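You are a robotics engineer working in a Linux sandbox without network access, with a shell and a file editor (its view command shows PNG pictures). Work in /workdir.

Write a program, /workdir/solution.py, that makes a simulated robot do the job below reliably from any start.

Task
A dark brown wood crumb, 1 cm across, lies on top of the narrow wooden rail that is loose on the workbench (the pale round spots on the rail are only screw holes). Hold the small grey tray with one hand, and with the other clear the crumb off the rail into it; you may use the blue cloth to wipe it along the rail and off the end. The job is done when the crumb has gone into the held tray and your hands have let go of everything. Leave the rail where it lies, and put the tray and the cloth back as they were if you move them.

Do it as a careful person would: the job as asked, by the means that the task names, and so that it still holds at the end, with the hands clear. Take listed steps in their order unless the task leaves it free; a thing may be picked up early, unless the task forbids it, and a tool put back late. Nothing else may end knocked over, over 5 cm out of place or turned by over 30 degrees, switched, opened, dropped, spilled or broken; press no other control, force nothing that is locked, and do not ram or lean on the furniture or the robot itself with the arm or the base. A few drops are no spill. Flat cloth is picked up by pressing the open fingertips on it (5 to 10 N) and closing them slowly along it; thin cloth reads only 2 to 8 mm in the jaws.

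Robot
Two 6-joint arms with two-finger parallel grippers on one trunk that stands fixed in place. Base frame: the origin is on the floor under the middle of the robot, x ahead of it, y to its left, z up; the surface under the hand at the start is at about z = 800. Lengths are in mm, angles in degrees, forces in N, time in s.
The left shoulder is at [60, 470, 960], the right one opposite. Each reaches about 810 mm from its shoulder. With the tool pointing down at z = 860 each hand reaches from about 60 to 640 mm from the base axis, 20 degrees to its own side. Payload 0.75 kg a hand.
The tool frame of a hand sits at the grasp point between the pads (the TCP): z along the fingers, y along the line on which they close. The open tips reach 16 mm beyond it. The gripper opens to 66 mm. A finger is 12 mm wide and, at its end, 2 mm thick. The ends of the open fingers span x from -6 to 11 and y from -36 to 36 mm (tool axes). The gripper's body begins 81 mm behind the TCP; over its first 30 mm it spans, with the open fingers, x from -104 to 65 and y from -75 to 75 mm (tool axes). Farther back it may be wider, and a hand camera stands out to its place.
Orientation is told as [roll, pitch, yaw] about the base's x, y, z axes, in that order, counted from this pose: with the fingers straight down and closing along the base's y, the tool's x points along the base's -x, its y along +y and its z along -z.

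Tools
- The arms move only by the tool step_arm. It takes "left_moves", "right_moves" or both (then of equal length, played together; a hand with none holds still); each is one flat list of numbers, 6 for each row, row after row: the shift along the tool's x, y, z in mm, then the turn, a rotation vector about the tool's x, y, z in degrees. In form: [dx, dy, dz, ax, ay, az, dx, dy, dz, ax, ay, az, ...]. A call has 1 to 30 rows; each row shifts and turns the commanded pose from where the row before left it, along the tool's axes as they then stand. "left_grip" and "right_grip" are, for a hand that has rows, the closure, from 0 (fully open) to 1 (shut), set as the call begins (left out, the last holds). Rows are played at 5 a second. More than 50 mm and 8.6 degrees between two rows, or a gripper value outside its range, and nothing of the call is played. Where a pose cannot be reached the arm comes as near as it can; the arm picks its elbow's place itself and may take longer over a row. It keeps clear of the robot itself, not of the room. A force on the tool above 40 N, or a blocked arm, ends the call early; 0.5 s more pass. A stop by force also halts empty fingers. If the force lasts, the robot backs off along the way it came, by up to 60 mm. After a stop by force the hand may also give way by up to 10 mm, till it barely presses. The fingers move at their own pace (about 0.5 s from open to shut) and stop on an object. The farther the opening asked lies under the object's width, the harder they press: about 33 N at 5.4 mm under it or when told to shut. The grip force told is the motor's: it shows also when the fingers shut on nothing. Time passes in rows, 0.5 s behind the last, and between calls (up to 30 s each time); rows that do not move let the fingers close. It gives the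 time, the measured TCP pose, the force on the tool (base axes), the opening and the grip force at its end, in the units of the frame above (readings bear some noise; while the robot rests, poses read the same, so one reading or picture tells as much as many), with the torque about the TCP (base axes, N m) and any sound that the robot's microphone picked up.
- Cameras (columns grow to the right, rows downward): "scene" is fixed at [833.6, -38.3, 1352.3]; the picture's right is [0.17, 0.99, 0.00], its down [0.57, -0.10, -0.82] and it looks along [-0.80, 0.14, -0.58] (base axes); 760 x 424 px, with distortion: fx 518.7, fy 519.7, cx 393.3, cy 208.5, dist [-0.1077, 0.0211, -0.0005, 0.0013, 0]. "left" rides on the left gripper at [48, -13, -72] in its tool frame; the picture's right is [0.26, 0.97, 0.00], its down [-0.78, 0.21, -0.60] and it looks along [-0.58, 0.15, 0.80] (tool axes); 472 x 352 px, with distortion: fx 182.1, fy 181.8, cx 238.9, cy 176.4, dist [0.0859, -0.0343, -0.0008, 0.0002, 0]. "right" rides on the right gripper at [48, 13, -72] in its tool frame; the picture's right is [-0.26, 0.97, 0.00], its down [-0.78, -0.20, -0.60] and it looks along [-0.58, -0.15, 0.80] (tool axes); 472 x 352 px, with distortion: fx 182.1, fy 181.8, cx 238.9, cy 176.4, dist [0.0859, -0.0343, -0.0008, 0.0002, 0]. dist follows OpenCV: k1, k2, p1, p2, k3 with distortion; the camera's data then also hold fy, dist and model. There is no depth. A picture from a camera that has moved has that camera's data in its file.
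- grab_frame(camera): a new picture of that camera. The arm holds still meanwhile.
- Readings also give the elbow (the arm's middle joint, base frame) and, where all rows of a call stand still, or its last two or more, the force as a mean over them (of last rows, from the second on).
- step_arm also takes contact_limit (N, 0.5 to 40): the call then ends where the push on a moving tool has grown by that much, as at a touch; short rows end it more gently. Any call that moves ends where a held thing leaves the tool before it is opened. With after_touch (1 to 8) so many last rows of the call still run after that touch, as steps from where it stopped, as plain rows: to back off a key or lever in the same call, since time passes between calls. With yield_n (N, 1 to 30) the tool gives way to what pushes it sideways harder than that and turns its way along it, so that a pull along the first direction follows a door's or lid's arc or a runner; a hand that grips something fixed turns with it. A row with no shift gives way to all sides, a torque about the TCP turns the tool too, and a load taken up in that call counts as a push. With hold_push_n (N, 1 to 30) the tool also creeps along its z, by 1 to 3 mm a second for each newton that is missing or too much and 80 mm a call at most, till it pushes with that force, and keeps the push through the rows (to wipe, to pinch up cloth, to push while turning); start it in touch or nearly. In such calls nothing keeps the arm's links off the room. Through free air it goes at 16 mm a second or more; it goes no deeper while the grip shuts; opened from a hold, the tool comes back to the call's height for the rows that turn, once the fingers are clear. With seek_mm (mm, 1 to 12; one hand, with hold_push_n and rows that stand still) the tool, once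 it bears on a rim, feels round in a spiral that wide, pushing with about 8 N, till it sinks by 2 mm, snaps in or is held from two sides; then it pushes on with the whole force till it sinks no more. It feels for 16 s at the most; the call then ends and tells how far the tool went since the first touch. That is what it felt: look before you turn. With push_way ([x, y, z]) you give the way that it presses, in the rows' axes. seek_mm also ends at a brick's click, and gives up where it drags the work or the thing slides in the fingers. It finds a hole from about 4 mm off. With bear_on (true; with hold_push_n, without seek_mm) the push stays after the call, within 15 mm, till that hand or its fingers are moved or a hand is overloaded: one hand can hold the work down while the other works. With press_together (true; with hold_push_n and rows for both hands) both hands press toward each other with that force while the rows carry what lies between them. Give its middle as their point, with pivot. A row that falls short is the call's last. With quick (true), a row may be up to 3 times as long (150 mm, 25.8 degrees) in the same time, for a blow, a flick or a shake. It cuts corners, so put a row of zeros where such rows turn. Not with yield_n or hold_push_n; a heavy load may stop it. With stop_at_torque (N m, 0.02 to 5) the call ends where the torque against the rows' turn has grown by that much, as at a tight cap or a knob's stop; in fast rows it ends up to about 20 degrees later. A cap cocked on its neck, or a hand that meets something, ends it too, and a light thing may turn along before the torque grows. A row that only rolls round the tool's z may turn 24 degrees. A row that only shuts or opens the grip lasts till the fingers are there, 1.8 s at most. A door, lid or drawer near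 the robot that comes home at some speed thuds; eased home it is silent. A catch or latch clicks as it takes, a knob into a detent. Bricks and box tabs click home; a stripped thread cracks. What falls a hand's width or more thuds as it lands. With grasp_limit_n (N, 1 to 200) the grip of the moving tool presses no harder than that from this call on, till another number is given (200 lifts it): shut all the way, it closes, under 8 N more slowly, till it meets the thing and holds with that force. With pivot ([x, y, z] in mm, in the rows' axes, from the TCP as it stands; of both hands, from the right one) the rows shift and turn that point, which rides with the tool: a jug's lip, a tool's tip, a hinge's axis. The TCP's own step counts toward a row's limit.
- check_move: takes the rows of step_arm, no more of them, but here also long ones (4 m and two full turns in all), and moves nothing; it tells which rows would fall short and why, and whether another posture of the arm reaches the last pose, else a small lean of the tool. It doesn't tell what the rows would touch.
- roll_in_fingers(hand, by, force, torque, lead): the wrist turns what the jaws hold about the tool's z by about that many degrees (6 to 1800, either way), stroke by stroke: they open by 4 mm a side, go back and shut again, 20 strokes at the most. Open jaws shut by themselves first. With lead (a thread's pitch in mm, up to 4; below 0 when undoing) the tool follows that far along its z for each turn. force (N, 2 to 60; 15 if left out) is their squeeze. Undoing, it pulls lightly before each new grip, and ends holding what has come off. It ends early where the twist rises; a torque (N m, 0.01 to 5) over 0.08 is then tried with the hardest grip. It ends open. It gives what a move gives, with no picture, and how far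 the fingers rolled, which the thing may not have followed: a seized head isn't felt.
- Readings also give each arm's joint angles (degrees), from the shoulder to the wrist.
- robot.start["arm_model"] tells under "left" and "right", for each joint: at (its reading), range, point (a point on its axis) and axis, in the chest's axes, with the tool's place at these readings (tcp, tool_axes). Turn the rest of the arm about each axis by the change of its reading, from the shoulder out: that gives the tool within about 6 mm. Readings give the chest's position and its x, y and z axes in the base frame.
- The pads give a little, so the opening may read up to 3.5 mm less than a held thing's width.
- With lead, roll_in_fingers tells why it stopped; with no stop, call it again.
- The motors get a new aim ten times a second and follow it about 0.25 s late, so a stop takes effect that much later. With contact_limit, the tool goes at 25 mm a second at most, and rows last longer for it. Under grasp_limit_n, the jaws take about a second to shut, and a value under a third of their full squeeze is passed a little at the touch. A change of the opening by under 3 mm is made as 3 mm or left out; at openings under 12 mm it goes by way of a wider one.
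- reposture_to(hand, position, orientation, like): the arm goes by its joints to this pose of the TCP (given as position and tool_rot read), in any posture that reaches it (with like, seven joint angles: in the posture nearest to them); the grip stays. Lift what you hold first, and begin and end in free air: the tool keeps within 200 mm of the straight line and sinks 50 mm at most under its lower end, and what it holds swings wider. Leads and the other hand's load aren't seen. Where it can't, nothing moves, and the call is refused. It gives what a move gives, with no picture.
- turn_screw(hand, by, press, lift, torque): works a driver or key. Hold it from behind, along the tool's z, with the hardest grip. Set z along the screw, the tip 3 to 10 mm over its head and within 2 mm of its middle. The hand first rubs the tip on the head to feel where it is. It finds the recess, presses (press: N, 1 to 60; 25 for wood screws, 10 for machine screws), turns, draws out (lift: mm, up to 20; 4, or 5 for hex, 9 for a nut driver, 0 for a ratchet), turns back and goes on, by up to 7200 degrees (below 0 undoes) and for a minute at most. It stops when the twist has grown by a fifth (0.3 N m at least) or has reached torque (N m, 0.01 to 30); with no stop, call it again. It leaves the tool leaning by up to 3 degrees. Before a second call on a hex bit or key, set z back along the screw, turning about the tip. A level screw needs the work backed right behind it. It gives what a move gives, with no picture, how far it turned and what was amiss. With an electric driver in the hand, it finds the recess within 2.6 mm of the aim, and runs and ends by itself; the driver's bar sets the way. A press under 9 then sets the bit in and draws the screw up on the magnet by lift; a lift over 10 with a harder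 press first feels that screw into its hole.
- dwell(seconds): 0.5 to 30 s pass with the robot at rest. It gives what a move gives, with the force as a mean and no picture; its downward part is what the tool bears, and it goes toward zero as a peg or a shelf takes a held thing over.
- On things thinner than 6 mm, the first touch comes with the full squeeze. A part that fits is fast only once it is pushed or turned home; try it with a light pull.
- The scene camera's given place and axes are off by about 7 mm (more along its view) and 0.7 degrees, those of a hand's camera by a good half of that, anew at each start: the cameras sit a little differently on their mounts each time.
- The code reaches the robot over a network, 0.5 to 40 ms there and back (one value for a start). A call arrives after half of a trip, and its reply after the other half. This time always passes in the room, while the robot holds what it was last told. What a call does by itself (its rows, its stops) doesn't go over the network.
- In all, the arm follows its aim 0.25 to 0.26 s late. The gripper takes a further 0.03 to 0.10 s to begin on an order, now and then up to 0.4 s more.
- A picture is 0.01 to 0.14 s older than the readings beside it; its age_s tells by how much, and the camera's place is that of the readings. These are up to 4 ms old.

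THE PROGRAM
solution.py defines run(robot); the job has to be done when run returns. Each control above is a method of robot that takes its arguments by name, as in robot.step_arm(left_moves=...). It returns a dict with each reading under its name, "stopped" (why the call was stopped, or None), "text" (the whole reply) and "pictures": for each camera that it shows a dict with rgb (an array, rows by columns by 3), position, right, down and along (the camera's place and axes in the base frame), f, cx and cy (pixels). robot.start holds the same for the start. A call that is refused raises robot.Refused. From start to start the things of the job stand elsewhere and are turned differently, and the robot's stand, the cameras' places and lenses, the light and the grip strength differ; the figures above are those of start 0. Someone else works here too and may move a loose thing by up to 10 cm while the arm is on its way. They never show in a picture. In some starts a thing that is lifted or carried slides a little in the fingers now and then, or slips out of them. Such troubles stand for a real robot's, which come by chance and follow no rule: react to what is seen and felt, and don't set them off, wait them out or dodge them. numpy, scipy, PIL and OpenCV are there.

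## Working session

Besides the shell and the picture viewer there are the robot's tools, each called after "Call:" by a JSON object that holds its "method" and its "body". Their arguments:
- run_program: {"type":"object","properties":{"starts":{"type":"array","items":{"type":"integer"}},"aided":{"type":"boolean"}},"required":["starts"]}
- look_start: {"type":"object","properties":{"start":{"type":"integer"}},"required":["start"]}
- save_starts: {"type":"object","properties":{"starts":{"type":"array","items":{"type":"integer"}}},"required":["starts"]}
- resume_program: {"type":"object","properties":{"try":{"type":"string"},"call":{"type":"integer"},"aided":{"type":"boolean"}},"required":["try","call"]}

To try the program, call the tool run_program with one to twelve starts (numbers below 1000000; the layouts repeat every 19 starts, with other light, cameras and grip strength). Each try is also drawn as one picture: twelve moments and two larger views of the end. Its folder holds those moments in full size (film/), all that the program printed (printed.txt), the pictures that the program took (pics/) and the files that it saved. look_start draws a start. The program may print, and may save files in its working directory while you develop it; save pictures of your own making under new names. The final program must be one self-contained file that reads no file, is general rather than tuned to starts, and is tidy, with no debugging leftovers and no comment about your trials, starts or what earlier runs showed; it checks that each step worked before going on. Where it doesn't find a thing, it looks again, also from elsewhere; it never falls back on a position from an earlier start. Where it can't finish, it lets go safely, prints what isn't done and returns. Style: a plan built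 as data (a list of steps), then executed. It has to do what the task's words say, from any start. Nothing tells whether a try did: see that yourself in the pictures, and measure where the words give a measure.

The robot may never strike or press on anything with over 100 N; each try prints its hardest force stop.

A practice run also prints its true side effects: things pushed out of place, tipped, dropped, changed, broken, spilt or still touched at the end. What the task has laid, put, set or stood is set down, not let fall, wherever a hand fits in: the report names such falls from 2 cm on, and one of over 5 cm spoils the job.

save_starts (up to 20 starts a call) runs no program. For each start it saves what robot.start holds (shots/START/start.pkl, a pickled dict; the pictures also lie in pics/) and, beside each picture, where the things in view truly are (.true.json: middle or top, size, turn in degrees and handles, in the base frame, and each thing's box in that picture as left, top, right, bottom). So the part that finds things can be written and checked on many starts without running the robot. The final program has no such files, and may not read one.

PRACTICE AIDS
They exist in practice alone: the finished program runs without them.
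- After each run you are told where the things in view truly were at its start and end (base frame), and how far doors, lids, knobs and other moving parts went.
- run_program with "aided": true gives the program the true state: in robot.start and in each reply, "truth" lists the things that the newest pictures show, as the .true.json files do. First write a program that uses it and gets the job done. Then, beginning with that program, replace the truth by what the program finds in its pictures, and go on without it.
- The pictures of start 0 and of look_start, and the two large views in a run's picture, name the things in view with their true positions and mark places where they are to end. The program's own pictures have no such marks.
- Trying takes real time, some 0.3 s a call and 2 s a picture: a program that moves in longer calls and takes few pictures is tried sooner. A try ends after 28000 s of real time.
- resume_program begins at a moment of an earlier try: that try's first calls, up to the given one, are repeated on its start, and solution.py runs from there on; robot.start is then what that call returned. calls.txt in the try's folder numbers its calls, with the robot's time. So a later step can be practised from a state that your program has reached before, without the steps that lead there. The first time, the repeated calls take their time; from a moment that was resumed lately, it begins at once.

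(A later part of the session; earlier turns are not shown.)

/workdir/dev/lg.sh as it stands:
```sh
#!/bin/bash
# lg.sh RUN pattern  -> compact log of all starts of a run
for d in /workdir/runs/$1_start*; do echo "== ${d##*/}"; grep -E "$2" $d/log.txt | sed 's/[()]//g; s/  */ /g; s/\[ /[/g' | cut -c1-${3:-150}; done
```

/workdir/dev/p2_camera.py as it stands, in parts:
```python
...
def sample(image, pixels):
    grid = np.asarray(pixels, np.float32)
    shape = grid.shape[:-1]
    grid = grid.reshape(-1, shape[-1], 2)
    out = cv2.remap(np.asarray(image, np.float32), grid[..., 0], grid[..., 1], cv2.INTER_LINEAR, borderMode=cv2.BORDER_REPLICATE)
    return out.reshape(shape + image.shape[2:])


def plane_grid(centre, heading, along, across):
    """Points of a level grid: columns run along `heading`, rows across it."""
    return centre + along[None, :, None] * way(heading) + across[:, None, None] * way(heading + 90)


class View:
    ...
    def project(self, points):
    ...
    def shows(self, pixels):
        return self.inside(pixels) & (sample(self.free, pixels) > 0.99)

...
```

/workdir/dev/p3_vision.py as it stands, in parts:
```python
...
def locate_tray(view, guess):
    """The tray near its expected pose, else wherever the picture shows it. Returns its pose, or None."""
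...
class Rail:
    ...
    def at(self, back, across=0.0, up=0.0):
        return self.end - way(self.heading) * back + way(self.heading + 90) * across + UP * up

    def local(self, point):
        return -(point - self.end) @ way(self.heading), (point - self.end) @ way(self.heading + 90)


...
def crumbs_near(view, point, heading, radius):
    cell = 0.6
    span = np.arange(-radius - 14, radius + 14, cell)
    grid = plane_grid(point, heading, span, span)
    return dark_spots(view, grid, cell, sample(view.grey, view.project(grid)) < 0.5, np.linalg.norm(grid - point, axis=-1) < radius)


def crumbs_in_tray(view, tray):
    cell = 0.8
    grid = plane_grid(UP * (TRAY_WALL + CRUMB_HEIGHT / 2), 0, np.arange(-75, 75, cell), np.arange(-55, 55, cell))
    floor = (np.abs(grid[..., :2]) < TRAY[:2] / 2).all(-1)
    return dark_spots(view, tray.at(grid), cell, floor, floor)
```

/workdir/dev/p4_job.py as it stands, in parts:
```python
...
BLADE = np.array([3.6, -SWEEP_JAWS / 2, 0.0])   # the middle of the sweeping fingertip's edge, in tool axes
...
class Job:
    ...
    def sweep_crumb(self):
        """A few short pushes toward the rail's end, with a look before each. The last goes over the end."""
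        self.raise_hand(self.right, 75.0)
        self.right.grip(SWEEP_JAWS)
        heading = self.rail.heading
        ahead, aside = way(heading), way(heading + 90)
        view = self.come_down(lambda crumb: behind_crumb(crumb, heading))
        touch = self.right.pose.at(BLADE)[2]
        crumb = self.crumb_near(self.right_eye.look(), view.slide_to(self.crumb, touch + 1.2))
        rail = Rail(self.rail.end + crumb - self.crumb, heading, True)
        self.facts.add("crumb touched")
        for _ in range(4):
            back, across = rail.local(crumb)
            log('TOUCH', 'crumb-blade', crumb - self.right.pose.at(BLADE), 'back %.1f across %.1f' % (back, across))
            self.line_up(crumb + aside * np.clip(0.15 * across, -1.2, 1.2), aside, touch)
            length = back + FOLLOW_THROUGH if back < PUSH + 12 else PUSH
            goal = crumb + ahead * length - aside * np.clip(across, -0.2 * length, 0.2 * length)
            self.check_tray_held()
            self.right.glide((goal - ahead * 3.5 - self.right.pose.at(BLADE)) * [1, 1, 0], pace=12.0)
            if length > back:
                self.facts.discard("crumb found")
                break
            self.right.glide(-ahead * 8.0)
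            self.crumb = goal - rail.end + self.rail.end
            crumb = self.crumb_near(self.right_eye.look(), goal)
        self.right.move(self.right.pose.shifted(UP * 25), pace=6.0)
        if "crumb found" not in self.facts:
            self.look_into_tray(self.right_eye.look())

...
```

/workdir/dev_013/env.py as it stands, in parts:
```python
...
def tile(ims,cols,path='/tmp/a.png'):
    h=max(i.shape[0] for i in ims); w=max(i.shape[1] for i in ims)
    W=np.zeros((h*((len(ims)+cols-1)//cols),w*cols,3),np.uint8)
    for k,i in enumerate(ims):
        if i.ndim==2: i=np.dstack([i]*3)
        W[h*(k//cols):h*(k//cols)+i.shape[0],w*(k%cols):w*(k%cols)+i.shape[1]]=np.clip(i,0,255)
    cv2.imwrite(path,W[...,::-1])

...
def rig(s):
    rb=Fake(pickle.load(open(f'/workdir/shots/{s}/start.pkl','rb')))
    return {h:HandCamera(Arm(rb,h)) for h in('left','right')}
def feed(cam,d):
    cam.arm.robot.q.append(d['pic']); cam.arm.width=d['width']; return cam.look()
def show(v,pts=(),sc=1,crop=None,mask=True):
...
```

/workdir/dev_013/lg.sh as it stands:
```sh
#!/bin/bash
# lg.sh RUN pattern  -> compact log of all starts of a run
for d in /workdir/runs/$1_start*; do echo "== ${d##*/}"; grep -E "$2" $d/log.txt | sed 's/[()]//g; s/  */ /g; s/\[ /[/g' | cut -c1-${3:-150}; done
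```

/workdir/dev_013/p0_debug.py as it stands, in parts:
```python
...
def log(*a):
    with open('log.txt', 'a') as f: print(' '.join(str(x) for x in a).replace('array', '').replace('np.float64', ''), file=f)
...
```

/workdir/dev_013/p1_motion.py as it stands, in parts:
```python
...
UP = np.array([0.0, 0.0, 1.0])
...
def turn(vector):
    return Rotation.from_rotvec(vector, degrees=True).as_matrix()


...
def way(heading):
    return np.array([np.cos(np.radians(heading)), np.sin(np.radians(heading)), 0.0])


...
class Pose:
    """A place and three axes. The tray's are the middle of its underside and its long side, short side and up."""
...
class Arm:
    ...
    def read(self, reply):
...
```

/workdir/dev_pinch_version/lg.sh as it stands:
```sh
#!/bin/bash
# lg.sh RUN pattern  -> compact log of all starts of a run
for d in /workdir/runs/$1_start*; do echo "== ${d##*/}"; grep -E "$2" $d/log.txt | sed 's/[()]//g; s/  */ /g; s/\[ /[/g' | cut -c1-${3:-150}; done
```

```bash
cd /workdir; cat > dev/dock.py <<'E'
import re,glob,sys,pickle,numpy as np
for f in sorted(glob.glob(f'/workdir/runs/{sys.argv[1]}/log.txt')):
    print('==',f.split('/')[-2]); k=0
    for l in open(f):
        l=l.strip()
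        if l.startswith('LOOK'): n,side=int(l.split()[1]),l.split()[2]
        if l.startswith('grip choice'): print(l)
        if l.startswith('locate_tray'): loc=l
        if l.startswith('MOUTH') and k<int(sys.argv[2]):
            k+=1
            T={t['name']:t for t in pickle.load(open(f.replace('log.txt','v%03d_%s.pkl'%(n,side)),'rb'))['truth']}
            t,r=T['screw tray'],T['aft toe rail']; y=np.radians(t['yaw'])
            half=65 if abs(np.sin(y))>.7 else 45
            print(n,l[6:],'| true gap %.0f across %.0f z %.0f tilt %.0f rail y %.0f'%(t['centre'][1]-half-(r['centre'][1]+320.5),r['centre'][0]-t['centre'][0],t['centre'][2],t['tilt'],r['centre'][1]),re.sub(r'np.float64|[()]| (?= )','',loc[12:]))
E
python3 dev/dock.py '014_*' 8
```

```text
== 014_start1
grip choice [-63.5 -10.   10. ] -117 lean 34 merit 29.6
11 gap 42.3 across 10.0 twist 1.8 | true gap 44 across 8 z 828 tilt 1 rail y -300 [0.97] [411.1 106.1 804.4] -177.5 tilt [0.1 0.6]
12 gap 16.6 across 2.7 twist -0.9 | true gap 20 across -1 z 830 tilt 8 rail y -300 [0.88] [420.6 82.4 808.6] 179.9 tilt [ 0.5 -6.1]
13 gap 13.5 across 1.2 twist -0.5 | true gap 16 across -4 z 822 tilt 8 rail y -300 [0.88] [423.3 77.8 800.8] -179.8 tilt [-0.1 -5.5]
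14 gap 2.3 across 0.8 twist -0.6 | true gap 4 across -4 z 823 tilt 8 rail y -300 [0.88] [424. 66.5 801.7] -180.0 tilt [-0. -6.4]
15 gap 2.2 across -0.0 twist -1.6 | true gap 2 across -5 z 823 tilt 8 rail y -300 [0.88] [425. 64.5 802. ] 179.2 tilt [-0. -6.4]
16 gap 1.5 across -0.2 twist -1.9 | true gap 2 across -7 z 823 tilt 8 rail y -301 [0.87] [426.9 63.1 802.1] 178.8 tilt [-0.3 -6.6]
== 014_start10
grip choice [63.5 10.  10. ] -84 lean 34 merit 30.0
11 gap 41.3 across 7.3 twist -1.6 | true gap 44 across 0 z 827 tilt 3 rail y -300 [0.9] [476.9 115.7 801.4] -4.7 tilt [-0.4 0.4]
12 gap 14.5 across 4.0 twist -1.0 | true gap 18 across -3 z 831 tilt 8 rail y -300 [0.9] [478.5 90.8 806.4] -4.1 tilt [-0.9 -5.8]
13 gap 12.5 across 0.6 twist -0.8 | true gap 16 across -6 z 822 tilt 8 rail y -300 [0.88] [482.3 88.1 797.7] -4.0 tilt [-1.1 -5.5]
14 gap 2.8 across 3.6 twist -1.0 | true gap 4 across -4 z 823 tilt 8 rail y -300 [0.88] [479.5 75.6 799.7] -4.3 tilt [-0.6 -5.5]
15 gap 2.2 across 1.0 twist -2.0 | true gap 2 across -7 z 823 tilt 8 rail y -300 [0.87] [483. 74.8 799.7] -5.3 tilt [-1.2 -6.6]
16 gap 2.2 across -0.4 twist -1.8 | true gap 2 across -10 z 823 tilt 9 rail y -302 [0.88] [485.4 72.6 799.9] -5.3 tilt [-1.1 -6.7]
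19 gap 54.2 across 5.9 twist -2.7 | true gap 58 across -5 z 828 tilt 3 rail y -305 [0.96] [481.9 124.1 801.1] -6.1 tilt [0.1 0.6]
20 gap 15.4 across 4.8 twist -0.9 | true gap 20 across -4 z 832 tilt 9 rail y -305 [0.88] [480. 87.3 807.8] -4.4 tilt [-0.4 -5.7]
== 014_start11
grip choice [ 63.5 -10.   10. ] -131 lean 34 merit 29.2
11 gap 41.6 across 10.6 twist 4.6 | true gap 44 across 8 z 830 tilt 1 rail y -300 [0.78, 0.82] [410.6 108.4 805.8] -173.8 tilt [-0.8 1.2]
12 gap 11.0 across 0.8 twist -0.4 | true gap 16 across -5 z 831 tilt 6 rail y -300 [0.88] [425. 81.4 809.7] -178.9 tilt [-0.6 -5.7]
13 gap 6.6 across -3.2 twist -0.0 | true gap 12 across -8 z 816 tilt 0 rail y -300 [0.89] [429.5 76.3 795. ] -178.5 tilt [-1.1 -4.2]
14 gap 3.6 across -3.9 twist -0.0 | true gap 6 across -9 z 816 tilt 0 rail y -300 [0.85] [430.4 70.6 795.9] -178.6 tilt [-1.1 -4.7]
15 gap -0.4 across -1.4 twist -0.2 | true gap 0 across -6 z 816 tilt 0 rail y -300 [0.77, 0.79] [428.1 65.1 796.2] -178.7 tilt [-1.8 -4.6]
== 014_start13
grip choice [63.5 10.  10. ] -71 lean 34 merit 29.7
11 gap 48.4 across 6.5 twist 1.6 | true gap 46 across 4 z 829 tilt 1 rail y -300 [1.0] [465.3 113.3 824.5] -1.1 tilt [ 1.4 -0.7]
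12 gap 6.1 across 3.5 twist -0.5 | true gap 10 across -1 z 830 tilt 6 rail y -300 [0.88] [468.1 77.3 824.8] -3.0 tilt [ 1. -6.4]
13 gap 13.5 across -0.8 twist 0.0 | true gap 16 across -4 z 835 tilt 6 rail y -300 [0.93] [472.1 82.9 829.6] -2.5 tilt [ 0.3 -6.4]
14 gap 15.3 across -1.5 twist -0.2 | true gap 16 across -5 z 821 tilt 6 rail y -300 [0.9] [472.6 84. 815.7] -2.6 tilt [ 1. -6.3]
15 gap 1.9 across 1.7 twist -0.2 | true gap 2 across -2 z 821 tilt 6 rail y -300 [0.86] [469.1 69.2 816. ] -2.6 tilt [ 0.9 -6.6]
16 gap 1.6 across 1.2 twist -0.5 | true gap 2 across -6 z 821 tilt 6 rail y -302 [0.89] [472.2 67.4 815.8] -3.4 tilt [ 0.7 -6.7]
17 gap 2.2 across 1.0 twist -0.6 | true gap 2 across -7 z 821 tilt 6 rail y -304 [0.86] [474.1 64.7 815.5] -3.7 tilt [ 0.4 -6.7]
20 gap 48.1 across 8.7 twist 2.6 | true gap 46 across 2 z 827 tilt 1 rail y -308 [0.98] [466.6 104.5 823.5] -0.7 tilt [ 1.1 -0.6]
== 014_start8
grip choice [26.  43.5 10. ] -86 lean 34 merit 33.4
11 gap 52.2 across 30.1 twist -7.5 | true gap 54 across 15 z 834 tilt 1 rail y -300 [0.35, 1.0] [409.2 149.6 829.7] 82.4 tilt [-0.6 -0.2]
12 gap 15.1 across -2.4 twist -0.3 | true gap 18 across -9 z 831 tilt 6 rail y -300 [0.94] [431.1 114.3 825.4] 89.6 tilt [ 0.7 -6.7]
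13 gap 8.4 across -7.9 twist -0.4 | true gap 10 across -14 z 816 tilt 1 rail y -300 [0.88] [437.1 107.9 812.1] 89.4 tilt [-0.1 -4.6]
14 gap 2.6 across -0.9 twist -0.8 | true gap 2 across -7 z 817 tilt 1 rail y -300 [0.85] [430.6 99.8 812.2] 89.0 tilt [-0.5 -5.2]
15 gap 1.0 across -0.7 twist -0.6 | true gap 0 across -7 z 817 tilt 1 rail y -300 [0.84] [430.3 98.2 812.2] 89.3 tilt [-0.5 -5. ]
== 014_start9
grip choice [ 63.5 -10.   10. ] -141 lean 34 merit 29.1
11 gap 56.0 across 12.9 twist -1.1 | true gap 48 across 8 z 839 tilt 2 rail y -350 [0.74, 0.61] [463.1 68.1 822.9] 177.5 tilt [ 0.3 -1.3]
12 gap 2.9 across 5.1 twist -0.4 | true gap 4 across -1 z 846 tilt 6 rail y -350 [0.46, 0.86] [469.1 19.7 840.3] 178.5 tilt [ 0.8 -8.2]
13 gap 13.7 across -1.3 twist -0.4 | true gap 14 across -7 z 849 tilt 6 rail y -350 [0.81] [475.8 28. 843.3] 178.3 tilt [-0.1 -6.3]
14 gap 11.9 across -1.5 twist 0.3 | true gap 14 across -8 z 820 tilt 6 rail y -350 [0.87] [475.3 28.9 815.6] 178.7 tilt [ 0.1 -5.1]
15 gap 2.3 across 2.4 twist 0.1 | true gap 2 across -4 z 821 tilt 6 rail y -350 [0.88] [471.4 17.3 815.1] 178.6 tilt [ 0.4 -6.4]
16 gap 2.2 across 0.8 twist 1.0 | true gap 2 across -8 z 821 tilt 6 rail y -353 [0.88] [474.7 14.6 814.8] 179.1 tilt [ 0.7 -6.4]
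17 gap 2.4 across -0.4 twist 1.8 | true gap 2 across -9 z 821 tilt 6 rail y -357 [0.88] [476.9 11.1 814.5] 179.6 tilt [ 0.6 -6.3]
20 gap 54.8 across 18.7 twist -1.7 | true gap 48 across 5 z 842 tilt 1 rail y -360 [0.87] [465.2 52.1 839. ] 176.4 tilt [ 0.5 -0.3]
grip choice [ 63.5 -10.   10. ] -89 lean 34 merit 30.1
```

```bash
cd /workdir; grep -B4 -A3 STOP runs/014_start10/log.txt | sed 's/  */ /g' | cut -c1-170 | head -24; dev/lg.sh 014 'in hand' 60 | awk '/==/{print; next} {k=$4 int($7) int($9/2) int($11/2); if(k!=p) print; p=k}' | head -70
```

```text
LOOK 41 left tray [485, 47, 824] -4 9 chip [476, -50, 840] 89 0
held fits [((0.98), ([63.1, 6.9, 10.8])), ((0.98), ([63.4, 9.5, 14.7])), (0.0, ([62.8, 9.3, 26.9]))]
in hand True width 1.9 [63.1 6.9 10.8] lean 33.0
STEP bring the tray to the rail
STOP left stopped in row 6 (left hand): the force on the tool passed its limit at 40 N (the readings are from after the stop); the commanded pose is now the measured one
SETBACK the left hand was stopped on its way
LOOK 42 left tray [488, 59, 837] -3 9 chip [476, -50, 840] 89 0
held fits [((1.0), ([63. , 7.5, 11.1])), (0.0, ([63. , 8.1, 18.7])), (0.0, ([63. , 9.2, 26.6]))]
--
LOOK 50 left tray [487, 43, 824] -5 9 chip [476, -53, 840] 89 0
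held fits [((0.98), ([63.1, 7.1, 10.7])), ((1.0), ([63.4, 9.6, 14.4])), (0.0, ([62.8, 9.5, 26.9]))]
in hand True width 1.9 [63.1 7.1 10.7] lean 33.4
STEP bring the tray to the rail
STOP left stopped in row 6 (left hand): the force on the tool passed its limit at 40 N (the readings are from after the stop); the commanded pose is now the measured one
SETBACK the left hand was stopped on its way
LOOK 51 left tray [490, 53, 835] -3 9 chip [476, -53, 840] 89 0
held fits [((1.0), ([63. , 7.3, 10.7])), (0.0, ([63.1, 8.2, 18.6])), (0.0, ([63.1, 9.4, 26.5]))]
--
in hand True width 1.9 [63. 5.9 12.3] lean 34.1
STEP bring the tray to the rail
move left [551.2 55.4 831.1] err [ 2.4 -2.2 3.6] q [ 33. 63. 31. 23. 74. 118.] off [-0.1 -0. 0.4 -0.1 -0.5 -0.2]
move left [553.6 53.2 828.5] err [ 0.7 -0.1 1.1] q [ 33. 63. 31. 23. 74. 118.] off [-0.1 -0.1 0.7 -0. -0.6 -0.2]
STOP left stopped in row 3 (left hand): the force on the tool passed its limit at 40 N (the readings are from after the stop); the commanded pose is now the measured one
SETBACK the left hand was stopped on its way
== 014_start1
in hand True width 2.0 [-63.7 -9.3 9.9] lean 33.7
in hand True width 2.0 [-63.5 -8.3 9. ] lean 32.3
in hand True width 2.0 [-63.4 -8.3 8.9] lean 31.7
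in hand True width 2.0 [-63.3 -7.5 7.8] lean 32.2
in hand True width 2.0 [-63.3 -8.2 8.5] lean 32.0
== 014_start10
in hand True width 1.9 [63.5 9.8 9.8] lean 33.8
in hand True width 1.9 [63. 8.2 12. ] lean 33.9
in hand True width 1.9 [63.1 7.6 11.5] lean 33.5
in hand True width 1.9 [63.1 6.9 10.8] lean 33.0
in hand True width 1.9 [63. 7.5 11.1] lean 33.5
in hand True width 1.9 [63. 5.9 12.3] lean 34.1
in hand True width 1.9 [62.8 6.2 12.6] lean 34.0
in hand True width 1.9 [62.3 5.8 15.8] lean 35.3
in hand True width 1.9 [62.3 6.1 16. ] lean 35.5
in hand True width 1.9 [62.3 4.9 15.1] lean 34.5
in hand True width 1.9 [62.3 3.8 14. ] lean 33.4
in hand True width 1.9 [62.2 4.2 14.3] lean 33.4
== 014_start11
in hand True width 2.0 [63.1 -9.8 9.9] lean 34.2
in hand True width 2.0 [63.1 -10.2 10.4] lean 34.7
== 014_start13
in hand True width 2.0 [63.4 9.7 11.4] lean 34.9
in hand True width 2.0 [63.5 8.1 9.1] lean 34.6
in hand True width 2.0 [63.3 9. 10.3] lean 34.3
in hand True width 2.0 [63.6 8. 9. ] lean 33.9
in hand True width 2.0 [63.7 8.1 8.9] lean 33.7
in hand True width 2.0 [63.7 8.4 9. ] lean 33.5
in hand True width 2.0 [63.7 8.3 9.1] lean 33.2
in hand True width 2.0 [63.5 9.6 10.7] lean 32.8
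== 014_start8
in hand True width 2.0 [21.9 42.9 9.3] lean 34.1
in hand True width 2.0 [22.8 42.7 9. ] lean 29.6
== 014_start9
in hand True width 1.9 [63.2 -7.2 12.1] lean 33.8
in hand True width 1.9 [63.1 -9.2 9.8] lean 34.0
in hand True width 1.9 [63.2 -8.9 9.4] lean 34.2
in hand True width 1.9 [63. -9.4 10. ] lean 33.9
in hand True width 1.9 [63.3 -8.9 9.5] lean 34.1
in hand True width 1.9 [63.1 -9.4 10. ] lean 34.0
in hand True width 1.9 [63.3 -8.9 9.4] lean 34.1
in hand True width 1.9 [63.1 -9.3 10. ] lean 33.8
in hand True width 1.9 [63.3 -9. 9.6] lean 33.9
in hand True width 1.9 [63.2 -9.3 10. ] lean 33.6
in hand True width 1.9 [63.3 -9. 9.4] lean 33.6
in hand True width 1.9 [63.3 -8.9 9.4] lean 33.3
in hand True width 1.9 [63.1 -9.4 10. ] lean 33.0
in hand True width 1.9 [63. -8.9 20.7] lean 33.8
```

```bash
cd /workdir; dev/lg.sh 014 'TOUCH|line up|near|inside' 110 | sed 's/crumb-blade//' | awk '/line up/{printf " [%s %s]",$3,$4; next} /near/{printf "\n%s %s",$1,$2; next} /TOUCH/{printf " %s", $0; next} {printf "\n%s",$0}'
```

```text
== 014_start1
near [0.54,
near [0.78, TOUCH  [-0.2 12.3 1.2] back 46.8 across -3.4 [-0.5 0.0]
near [0.7, TOUCH  [4.2 6.3 1. ] back 36.7 across -3.1 [-4.7 0.2] [-3.0 0.0] [-0.8 0.1]
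near [0.68, TOUCH  [-0.4 4.7 0.9] back 26.6 across -3.1 [-0.1 0.3]
inside [1.94, [12.7, 36.3], 0.08, 0.3, [-54.6, 43.2], 0.54, 0.22, [59.6, 41.4], 0.57]
inside [1.1, [13.3, 34.9], 0.19, 0.32, [59.7, -33. ], 0.61, 0.29, [59. , 39.9], 0.57]
== 014_start10
near [0.43,
near [0.53, TOUCH  [0.7 14.4 1.2] back 44.5 across -4.3 [-0.1 0.0]
near [0.65, TOUCH  [3. 5.5 0.5] back 34.2 across -3.0 [-3.0 0.7] [-1.6 0.1] [-1.6 0.2] [-1.4 0.2]
near [0.57, TOUCH  [1.3 5.4 0.5] back 23.3 across -3.6 [-1.4 0.7] [-1.6 0.4] [-1.5 0.4] [-1.2 0.4]
inside [1.68, [4.6, -13.9], 0.12, 0.23, [57.4, -42.9], 0.52, 0.18, [58. , -10.8], 0.58]
inside [1.26, [-2.7, -9.8], 0.23, 0.33, [59.8, 32.9], 0.57, 0.31, [-61.8, 31.8], 0.52]
== 014_start11
near [0.56,
near [0.61, TOUCH  [-0.8 12.5 1.2] back 46.4 across -3.4 [-0.0 0.0]
near [0.73, TOUCH  [2.3 5.9 0.4] back 36.7 across -3.0 [-2.9 0.8] [-3.1 0.3] [-1.3 0.2] [-0.3 0.2]
near [0.51, TOUCH  [1.4 4.5 -0.2] back 28.1 across -4.5 [-2.3 1.4] [-2.1 0.5] [-1.4 0.0] [-0.1 0.2]
near [0.52, TOUCH  [1.3 5. -0. ] back 18.6 across -5.2 [-2.2 1.2] [-1.6 0.3] [-1.2 0.2]
inside [1.33, [13.8, 7.6], 0.12, 0.93, [16.1, -32.4], 0.42, 0.31, [58. , 43.2], 0.57]
inside [1.04, [12.8, 7.1], 0.23, 0.33, [58.7, -33.6], 0.52, 0.29, [57.8, 39.6], 0.55]
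== 014_start13
near [0.56,
near [0.55, TOUCH  [-1.6 11.4 1.2] back 49.7 across 0.1 [2.3 0.0] [0.7 0.3]
near [0.62, TOUCH  [0.2 5. 0.9] back 40.7 across 2.0 [0.4 0.3]
near [0.47, TOUCH  [-0.8 23.1 0.9] back 11.9 across 2.2 [2.4 0.3] [1.2 0.4]
inside [1.71, [-6.1, -36.9], -0.0, 0.25, [53.5, -42.1], 0.46, 0.17, [-60.8, -40.4], 0.54]
inside [1.07, [-6.7, -33. ], 0.05, 0.4, [57.2, -40.8], 0.51, 0.37, [-62.1, 34.7], 0.51]
== 014_start8
near [0.55,
near [0.56, TOUCH  [-2.9 10.2 1.2] back 52.4 across -0.3 [2.9 0.0] [0.8 0.5]
near [0.6, TOUCH  [0.4 5.9 0.7] back 42.2 across 0.9 [-0.2 0.5]
near [0.53, TOUCH  [-0.2 19.8 0.8] back 17.5 across 1.2 [0.5 0.4]
inside [1.24, [-48.7, 14.7], 0.1, 0.88, [45.5, -8.9], 0.45, 0.29, [58.6, -40.1], 0.53]
inside [1.43, [-46.1, 17.2], 0.11, 0.37, [57.1, 39.7], 0.57, 0.26, [56.7, -39.1], 0.58]
== 014_start9
```

```bash
cd /workdir; for s in 13 8; do grep -E 'LOOK|TOUCH|glide right' runs/014_start$s/log.txt | awk '/TOUCH/{f=1} f' | grep -v 'left' | sed 's/  */ /g; s/tray.*chip//; s/glide right//' | head -19 | cut -c1-90; echo; done; grep -E 'LOOK.*left|in hand|held fits|SETB|STEP' runs/014_start9/log.txt | sed 's/[()]//g; s/  */ /g' | grep -B8 -A3 -E 'in hand.* (19|2[0-9])\.[0-9]\] lean' | cut -c1-120
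```

```text
TOUCH crumb-blade [-1.6 11.4 1.2] back 49.7 across 0.1
 [477.1 -45.6 847.1] err [1.9 1.1 1.9]
 [477.8 -21.4 847.1] err [ 0.5 -2.8 1.9]
 [477.4 -29.3 847.1] err [0. 0.8 1.7]
LOOK 31 right  [473, -28, 840] 85 0
TOUCH crumb-blade [0.2 5. 0.9] back 40.7 across 2.0
 [480.2 -12. 847.1] err [ 0.2 -3.1 1.8]
 [479.8 -20. 847.1] err [0. 2. 1.9]
LOOK 33 right  [473, -1, 840] 84 0
TOUCH crumb-blade [-0.8 23.1 0.9] back 11.9 across 2.2
 [477.8 -19.9 847.1] err [0.6 0.5 1.9]
 [482. 29.8 847.1] err [-0.9 -1.4 -3.6]
LOOK 35 right  [472, 23, 807] -49 175

TOUCH crumb-blade [-2.9 10.2 1.2] back 52.4 across -0.3
 [424.4 -29.7 847.1] err [1.9 1.7 1.1]
 [423.3 -8. 847.1] err [ 0.9 -1.5 0.6]
 [423.3 -16. 847.1] err [0.6 1.5 1.1]
LOOK 21 right  [420, -21, 840] 88 0
TOUCH crumb-blade [0.4 5.9 0.7] back 42.2 across 0.9
 [424.5 2.5 847.1] err [ 0.9 -0.8 0.6]
 [424.5 -5.5 847.1] err [-0.3 1.8 1. ]
LOOK 23 right  [419, 3, 840] 90 0
TOUCH crumb-blade [-0.2 19.8 0.8] back 17.5 across 1.2
 [425.6 45.3 847.1] err [-0.3 -0.3 -1.6]
LOOK 25 right  [412, 37, 807] -32 95

STEP bring the tray to the rail
LOOK 19 left tray [466, 53, 842] -2 1 chip [474, -90, 840] 89 0
held fits [1.0, [62.9, -7.5, 15.7], 1.0, [62.9, -7.4, 16.3], 0.57, [62.7, -6.4, 18.5]]
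in hand True width 1.9 [62.9 -7.5 15.7] lean 35.2
STEP hold the tray against the rail's end
SETBACK the tray does not come up to the rail's end
LOOK 27 left tray [482, -3, 823] 0 9 chip [474, -100, 840] 89 0
held fits [1.0, [63.3, -7.1, 20.2], 1.0, [63.3, -7. , 20.8], 0.7, [63. , -9.6, 25.2]]
in hand True width 1.9 [63.3 -7.1 20.2] lean 36.3
STEP set the slid tray down
STEP find the tray
LOOK 28 left tray [482, 15, 816] 0 0 chip [474, -100, 840] 89 0
--
held fits [1.0, [63.3, -8.9, 9.4], 1.0, [63.4, -8.9, 9.9], 0.0, [ 64.2, -11. , 25.8]]
in hand True width 1.9 [63.3 -8.9 9.4] lean 33.3
STEP bring the tray to the rail
LOOK 84 left tray [479, -10, 830] -4 1 chip [484, -150, 840] 88 0
held fits [1.0, [63.1, -9.4, 10. ], 1.0, [63.2, -9.4, 10.6], 0.67, [62.9, -8.4, 13. ]]
in hand True width 1.9 [63.1 -9.4 10. ] lean 33.0
LOOK 85 left tray [364, 62, 827] -52 7 chip [484, -150, 840] 88 0
held fits [0.67, [ 63.9, -10.8, 14.5], 1.0, [63. , -8.9, 20.7], 1.0, [63. , -8.7, 21.3]]
in hand True width 1.9 [63. -8.9 20.7] lean 33.8
```

```bash
cd /workdir; cat > /tmp/o.py <<'E'
exec(open('/workdir/dev/env.py').read())
def refine(view,point,heading):
    cell=0.4; span=np.arange(-12,12,cell); grid=plane_grid(point,heading,span,span); px=view.project(grid)
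    light=sample(np.log(view.rgb.mean(2)+6.0),px); shown=view.shows(px)
    ring=(np.abs(span)>7)
    rows=np.array([np.median(l[ring&s]) if (ring&s).sum()>3 else np.nan for l,s in zip(light,shown)])
    level=np.fmin(rows,np.median(light[shown]))[:,None]
    mass=np.clip((level-light-0.06)/0.15,0,1)*shown
    p=point
    for _ in range(4):
        m=mass*(np.linalg.norm(grid-p,axis=-1)<5.5); p=(grid*m[...,None]).sum((0,1))/m.sum()
    return p
ims=[]
for run,s,ns in (('013',8,(24,29)),('013',6,(19,)),('013',5,(19,)),('013',10,(19,)),('014',1,None),('014',11,None),('014',13,None),('014',8,None),('014',10,None)):
    cams=rig(s); cam=cams['right']
    if ns is None:
        L=open(f'runs/{run}_start{s}/log.txt').read().split('\n'); ns=[int(L[i-2].split()[1]) for i,l in enumerate(L) if l.startswith('TOUCH')][:2]
    for f in sorted(glob.glob(f'runs/{run}_start{s}/v*_right.pkl')):
        n=int(f.split('/v')[-1][:3])
        if n>4 and n not in ns and len(cam.open_views)>=4: continue
        d=pickle.load(open(f,'rb')); v=feed(cam,d)
        if n not in ns: continue
        blade=v.hand.at(BLADE); sp=crumbs_near(v,blade+[0,9,1.2],89,9.0); p=refine(v,sp[0][1],89)
        ends=v.hand.at([[-1.2,-v.width/2,0],[8.4,-v.width/2,0]])
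        line=[ends[k]+way(89)*t+UP*1.2 for k in (0,1) for t in np.arange(2,30,2)]
        ims.append(show(v,[(np.array(line),(0,255,0),1),(sp[0][1],(255,255,0),2),(p,(255,0,255),2)],sc=4,crop=(195,115,265,175),mask=False)*1.0*1.3)
tile(ims,5)
E
python3 /tmp/o.py
```

```text
(no output)
```

View /tmp/a.png

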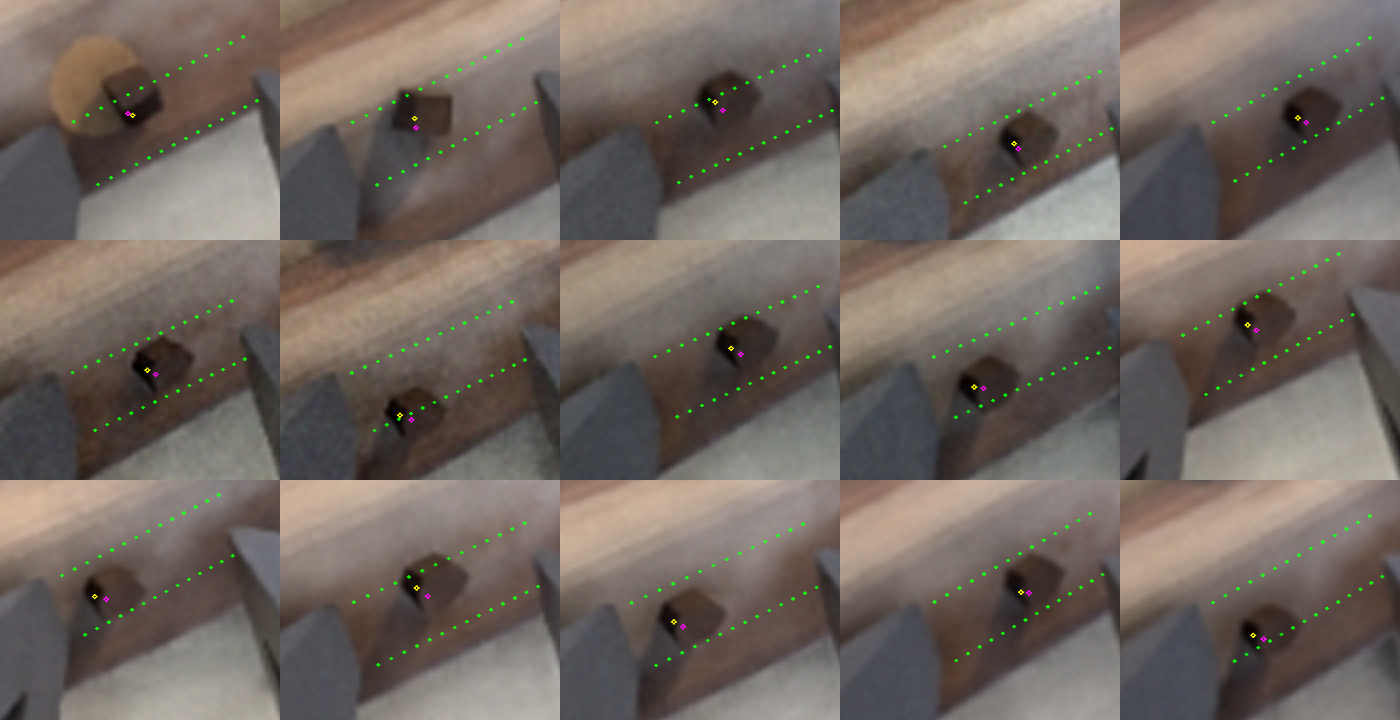

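```bash
cd /workdir; cat > /tmp/o.py <<'E'
exec(open('/workdir/dev/env.py').read())
rows=[]
for d0 in sorted(glob.glob('runs/01[34]_start*')):
    s=int(d0.split('start')[1]); cams=rig(s)
    if d0.endswith('014_start9'): continue
    fs=sorted(glob.glob(d0+'/v*.pkl'))
    for k,f in enumerate(fs):
        d=pickle.load(open(f,'rb')); cam=cams[d['side']]
        if k<len(fs)-9 and (len(cam.open_views)>=4 or d['width']<60): continue
        v=feed(cam,d)
        if k<len(fs)-9: continue
        T={t['name']:t for t in d['truth']}; t=T['screw tray']
        guess=Pose(np.array(t['centre'])-[0,0,16],turn(UP*t['yaw']))
        tray=locate_tray(v,guess) or guess
        c=np.array(T['bung chip']['centre']) if 'bung chip' in T else np.zeros(3)
        for con,p in crumbs_in_tray(v,tray)[:3]:
            if con<0.4: continue
            true=np.linalg.norm((tray.local(p)-guess.local(c))[:2])<16 and c[2]<830
            px=v.project(p[None]+np.array([[a,b,0] for a in(-2,0,2) for b in(-2,0,2)]))
            rgb=sample(v.rgb,px); hue=np.log((rgb[:,2]+6)/(rgb[:,0]+6))-v.bench_tone[0]
            rows.append((true,round(con,2),round(float(sample(v.blue,px)[4]),2),round(float(hue.min()),2),round(float(np.median(hue)),2),int(np.linalg.norm(p-v.origin)),f[5:-4]))
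for r in sorted(rows): print(*r)
E
python3 /tmp/o.py
```

```text
False 0.4 0.51 0.47 0.5 218 014_start13/v039_left
False 0.43 -0.16 -0.19 -0.1 154 014_start13/v033_right
False 0.44 0.06 0.03 0.07 213 013_start6/v017_right
False 0.44 0.43 0.39 0.43 235 013_start8/v028_right
False 0.44 0.64 0.62 0.63 147 014_start13/v035_right
False 0.47 -0.22 -0.25 -0.17 149 014_start1/v024_right
False 0.47 0.09 0.07 0.1 158 013_start6/v019_right
False 0.5 0.08 0.04 0.09 199 013_start6/v017_right
False 0.5 0.49 0.42 0.5 175 014_start1/v026_right
False 0.51 0.41 0.39 0.45 228 013_start8/v029_right
False 0.52 0.03 0.03 0.04 192 013_start8/v027_right
False 0.53 -0.1 -0.15 -0.09 177 013_start5/v019_right
False 0.57 0.5 0.41 0.48 128 013_start10/v023_left
False 0.58 -0.08 -0.14 -0.09 185 013_start5/v019_right
False 0.59 0.39 0.38 0.4 121 013_start6/v023_left
False 0.59 0.53 0.43 0.5 250 013_start6/v018_right
False 0.61 0.09 0.07 0.09 166 013_start6/v018_right
False 0.64 0.49 0.45 0.48 269 013_start6/v017_right
False 0.66 -0.19 -0.34 -0.16 146 014_start8/v023_right
False 0.66 0.42 0.35 0.42 122 013_start6/v020_left
False 0.68 0.06 0.04 0.08 155 013_start8/v028_right
False 0.68 0.07 -0.02 0.06 180 013_start8/v027_right
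False 0.69 0.42 0.32 0.41 122 013_start6/v022_left
False 0.7 0.48 0.39 0.48 131 013_start10/v020_left
False 0.71 0.09 0.06 0.08 142 014_start8/v021_right
False 0.73 0.52 0.43 0.48 133 013_start10/v022_left
False 0.75 0.08 0.02 0.08 141 013_start8/v029_right
False 0.76 0.09 0.07 0.09 137 014_start8/v023_right
False 0.81 0.32 0.28 0.32 117 013_start5/v025_left
False 0.81 0.38 0.36 0.39 120 014_start11/v029_left
False 0.81 0.46 0.43 0.45 123 013_start8/v030_left
False 0.82 0.44 0.41 0.45 122 014_start8/v024_left
False 0.83 0.43 0.4 0.44 122 014_start8/v026_left
False 0.85 0.4 0.39 0.42 121 014_start8/v022_left
False 0.86 0.45 0.43 0.45 124 013_start8/v032_left
False 0.87 0.39 0.37 0.4 122 014_start8/v027_left
False 0.92 0.4 0.36 0.4 114 013_start5/v024_left
False 0.93 0.42 0.4 0.44 124 014_start11/v026_left
False 0.93 0.43 0.41 0.42 124 014_start11/v028_left
False 0.94 0.4 0.39 0.4 116 013_start8/v033_left
False 0.94 0.42 0.36 0.42 114 013_start5/v022_left
False 0.94 0.43 0.4 0.44 124 014_start11/v024_left
False 0.96 0.44 0.4 0.44 114 013_start5/v020_left
False 1.08 0.16 0.1 0.15 144 013_start8/v032_left
False 1.24 0.09 0.04 0.11 141 014_start8/v026_left
False 1.3 0.05 0.03 0.1 143 014_start8/v027_left
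True 0.46 -0.04 -0.07 0.0 135 013_start10/v021_right
True 0.46 0.06 -0.01 0.05 120 013_start8/v031_right
True 0.5 -0.2 -0.3 -0.18 125 013_start8/v031_right
True 0.67 0.55 0.46 0.62 258 013_start5/v023_right
True 0.76 0.09 0.05 0.08 147 014_start8/v025_right
True 0.81 0.29 0.2 0.41 258 013_start5/v027_left
True 0.92 0.18 0.08 0.38 152 014_start13/v035_right
True 1.04 0.23 0.11 0.41 213 014_start11/v031_left
True 1.05 0.14 0.08 0.3 171 013_start6/v024_left
True 1.07 0.05 -0.03 0.14 220 014_start13/v039_left
True 1.08 0.4 0.26 0.47 235 013_start6/v025_left
True 1.09 0.19 0.12 0.37 220 014_start1/v030_left
True 1.11 0.14 0.08 0.39 192 013_start5/v026_left
True 1.12 0.09 0.08 0.16 194 014_start8/v028_left
True 1.15 0.14 0.11 0.3 201 013_start8/v034_left
True 1.15 0.26 0.13 0.36 270 013_start8/v035_left
True 1.17 0.09 0.03 0.13 111 013_start6/v022_left
True 1.17 0.09 0.05 0.23 151 014_start8/v025_right
True 1.17 0.19 0.1 0.29 240 013_start10/v025_left
True 1.18 0.08 0.02 0.36 177 014_start11/v030_left
True 1.2 0.06 0.05 0.14 113 013_start6/v023_left
True 1.22 0.07 0.04 0.13 142 013_start8/v033_left
True 1.26 0.15 0.1 0.16 124 013_start10/v022_left
True 1.26 0.23 0.16 0.48 212 014_start10/v089_left
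True 1.27 0.11 0.06 0.46 138 013_start5/v021_right
True 1.27 0.12 0.04 0.15 126 013_start10/v023_left
True 1.27 0.2 0.14 0.4 165 014_start11/v027_right
True 1.28 0.15 0.08 0.17 175 013_start10/v024_left
True 1.29 0.01 -0.13 0.26 199 014_start13/v038_left
True 1.3 0.04 0.02 0.13 120 014_start11/v029_left
True 1.32 0.23 0.16 0.55 163 014_start10/v084_right
True 1.33 0.11 0.1 0.16 121 014_start11/v028_left
True 1.34 0.14 0.1 0.3 122 013_start8/v031_right
True 1.37 0.12 0.09 0.24 150 013_start6/v021_right
True 1.4 0.13 0.07 0.4 193 014_start10/v088_left
True 1.46 0.13 0.11 0.25 199 014_start1/v029_left
True 1.47 0.11 0.05 0.11 250 014_start8/v029_left
True 1.49 -0.01 -0.05 0.13 142 013_start10/v021_right
True 1.49 0.16 0.14 0.49 151 014_start1/v026_right
True 1.64 0.12 0.09 0.13 139 014_start1/v028_left
True 1.65 -0.01 -0.05 0.43 144 014_start10/v087_left
True 1.67 0.05 0.03 0.49 142 014_start10/v086_left
True 1.67 0.12 0.08 0.58 142 014_start10/v085_left
True 1.74 -0.0 -0.04 0.11 136 014_start13/v036_left
True 1.76 -0.32 -0.38 0.2 139 014_start13/v037_left
True 1.88 0.08 0.05 0.18 137 014_start1/v027_left
```

```bash
cd /workdir; cat > /tmp/o.py <<'E'
exec(open('/workdir/dev/env.py').read())
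ims=[]
for run,s,n in [('013',5,20),('013',8,33),('014',11,24),('013',6,22),('013',10,22),('014',1,27)]:
    cams=rig(s)
    for f in sorted(glob.glob(f'runs/{run}_start{s}/v*left.pkl')):
        d=pickle.load(open(f,'rb')); k=int(f.split('/v')[-1][:3])
        if k<7 or k==n: v=feed(cams['left'],d)
        if k==n: ims.append(show(v,sc=2,crop=(40,100,270,240)))
tile(ims,3)
E
python3 /tmp/o.py
```

```text
(no output)
```

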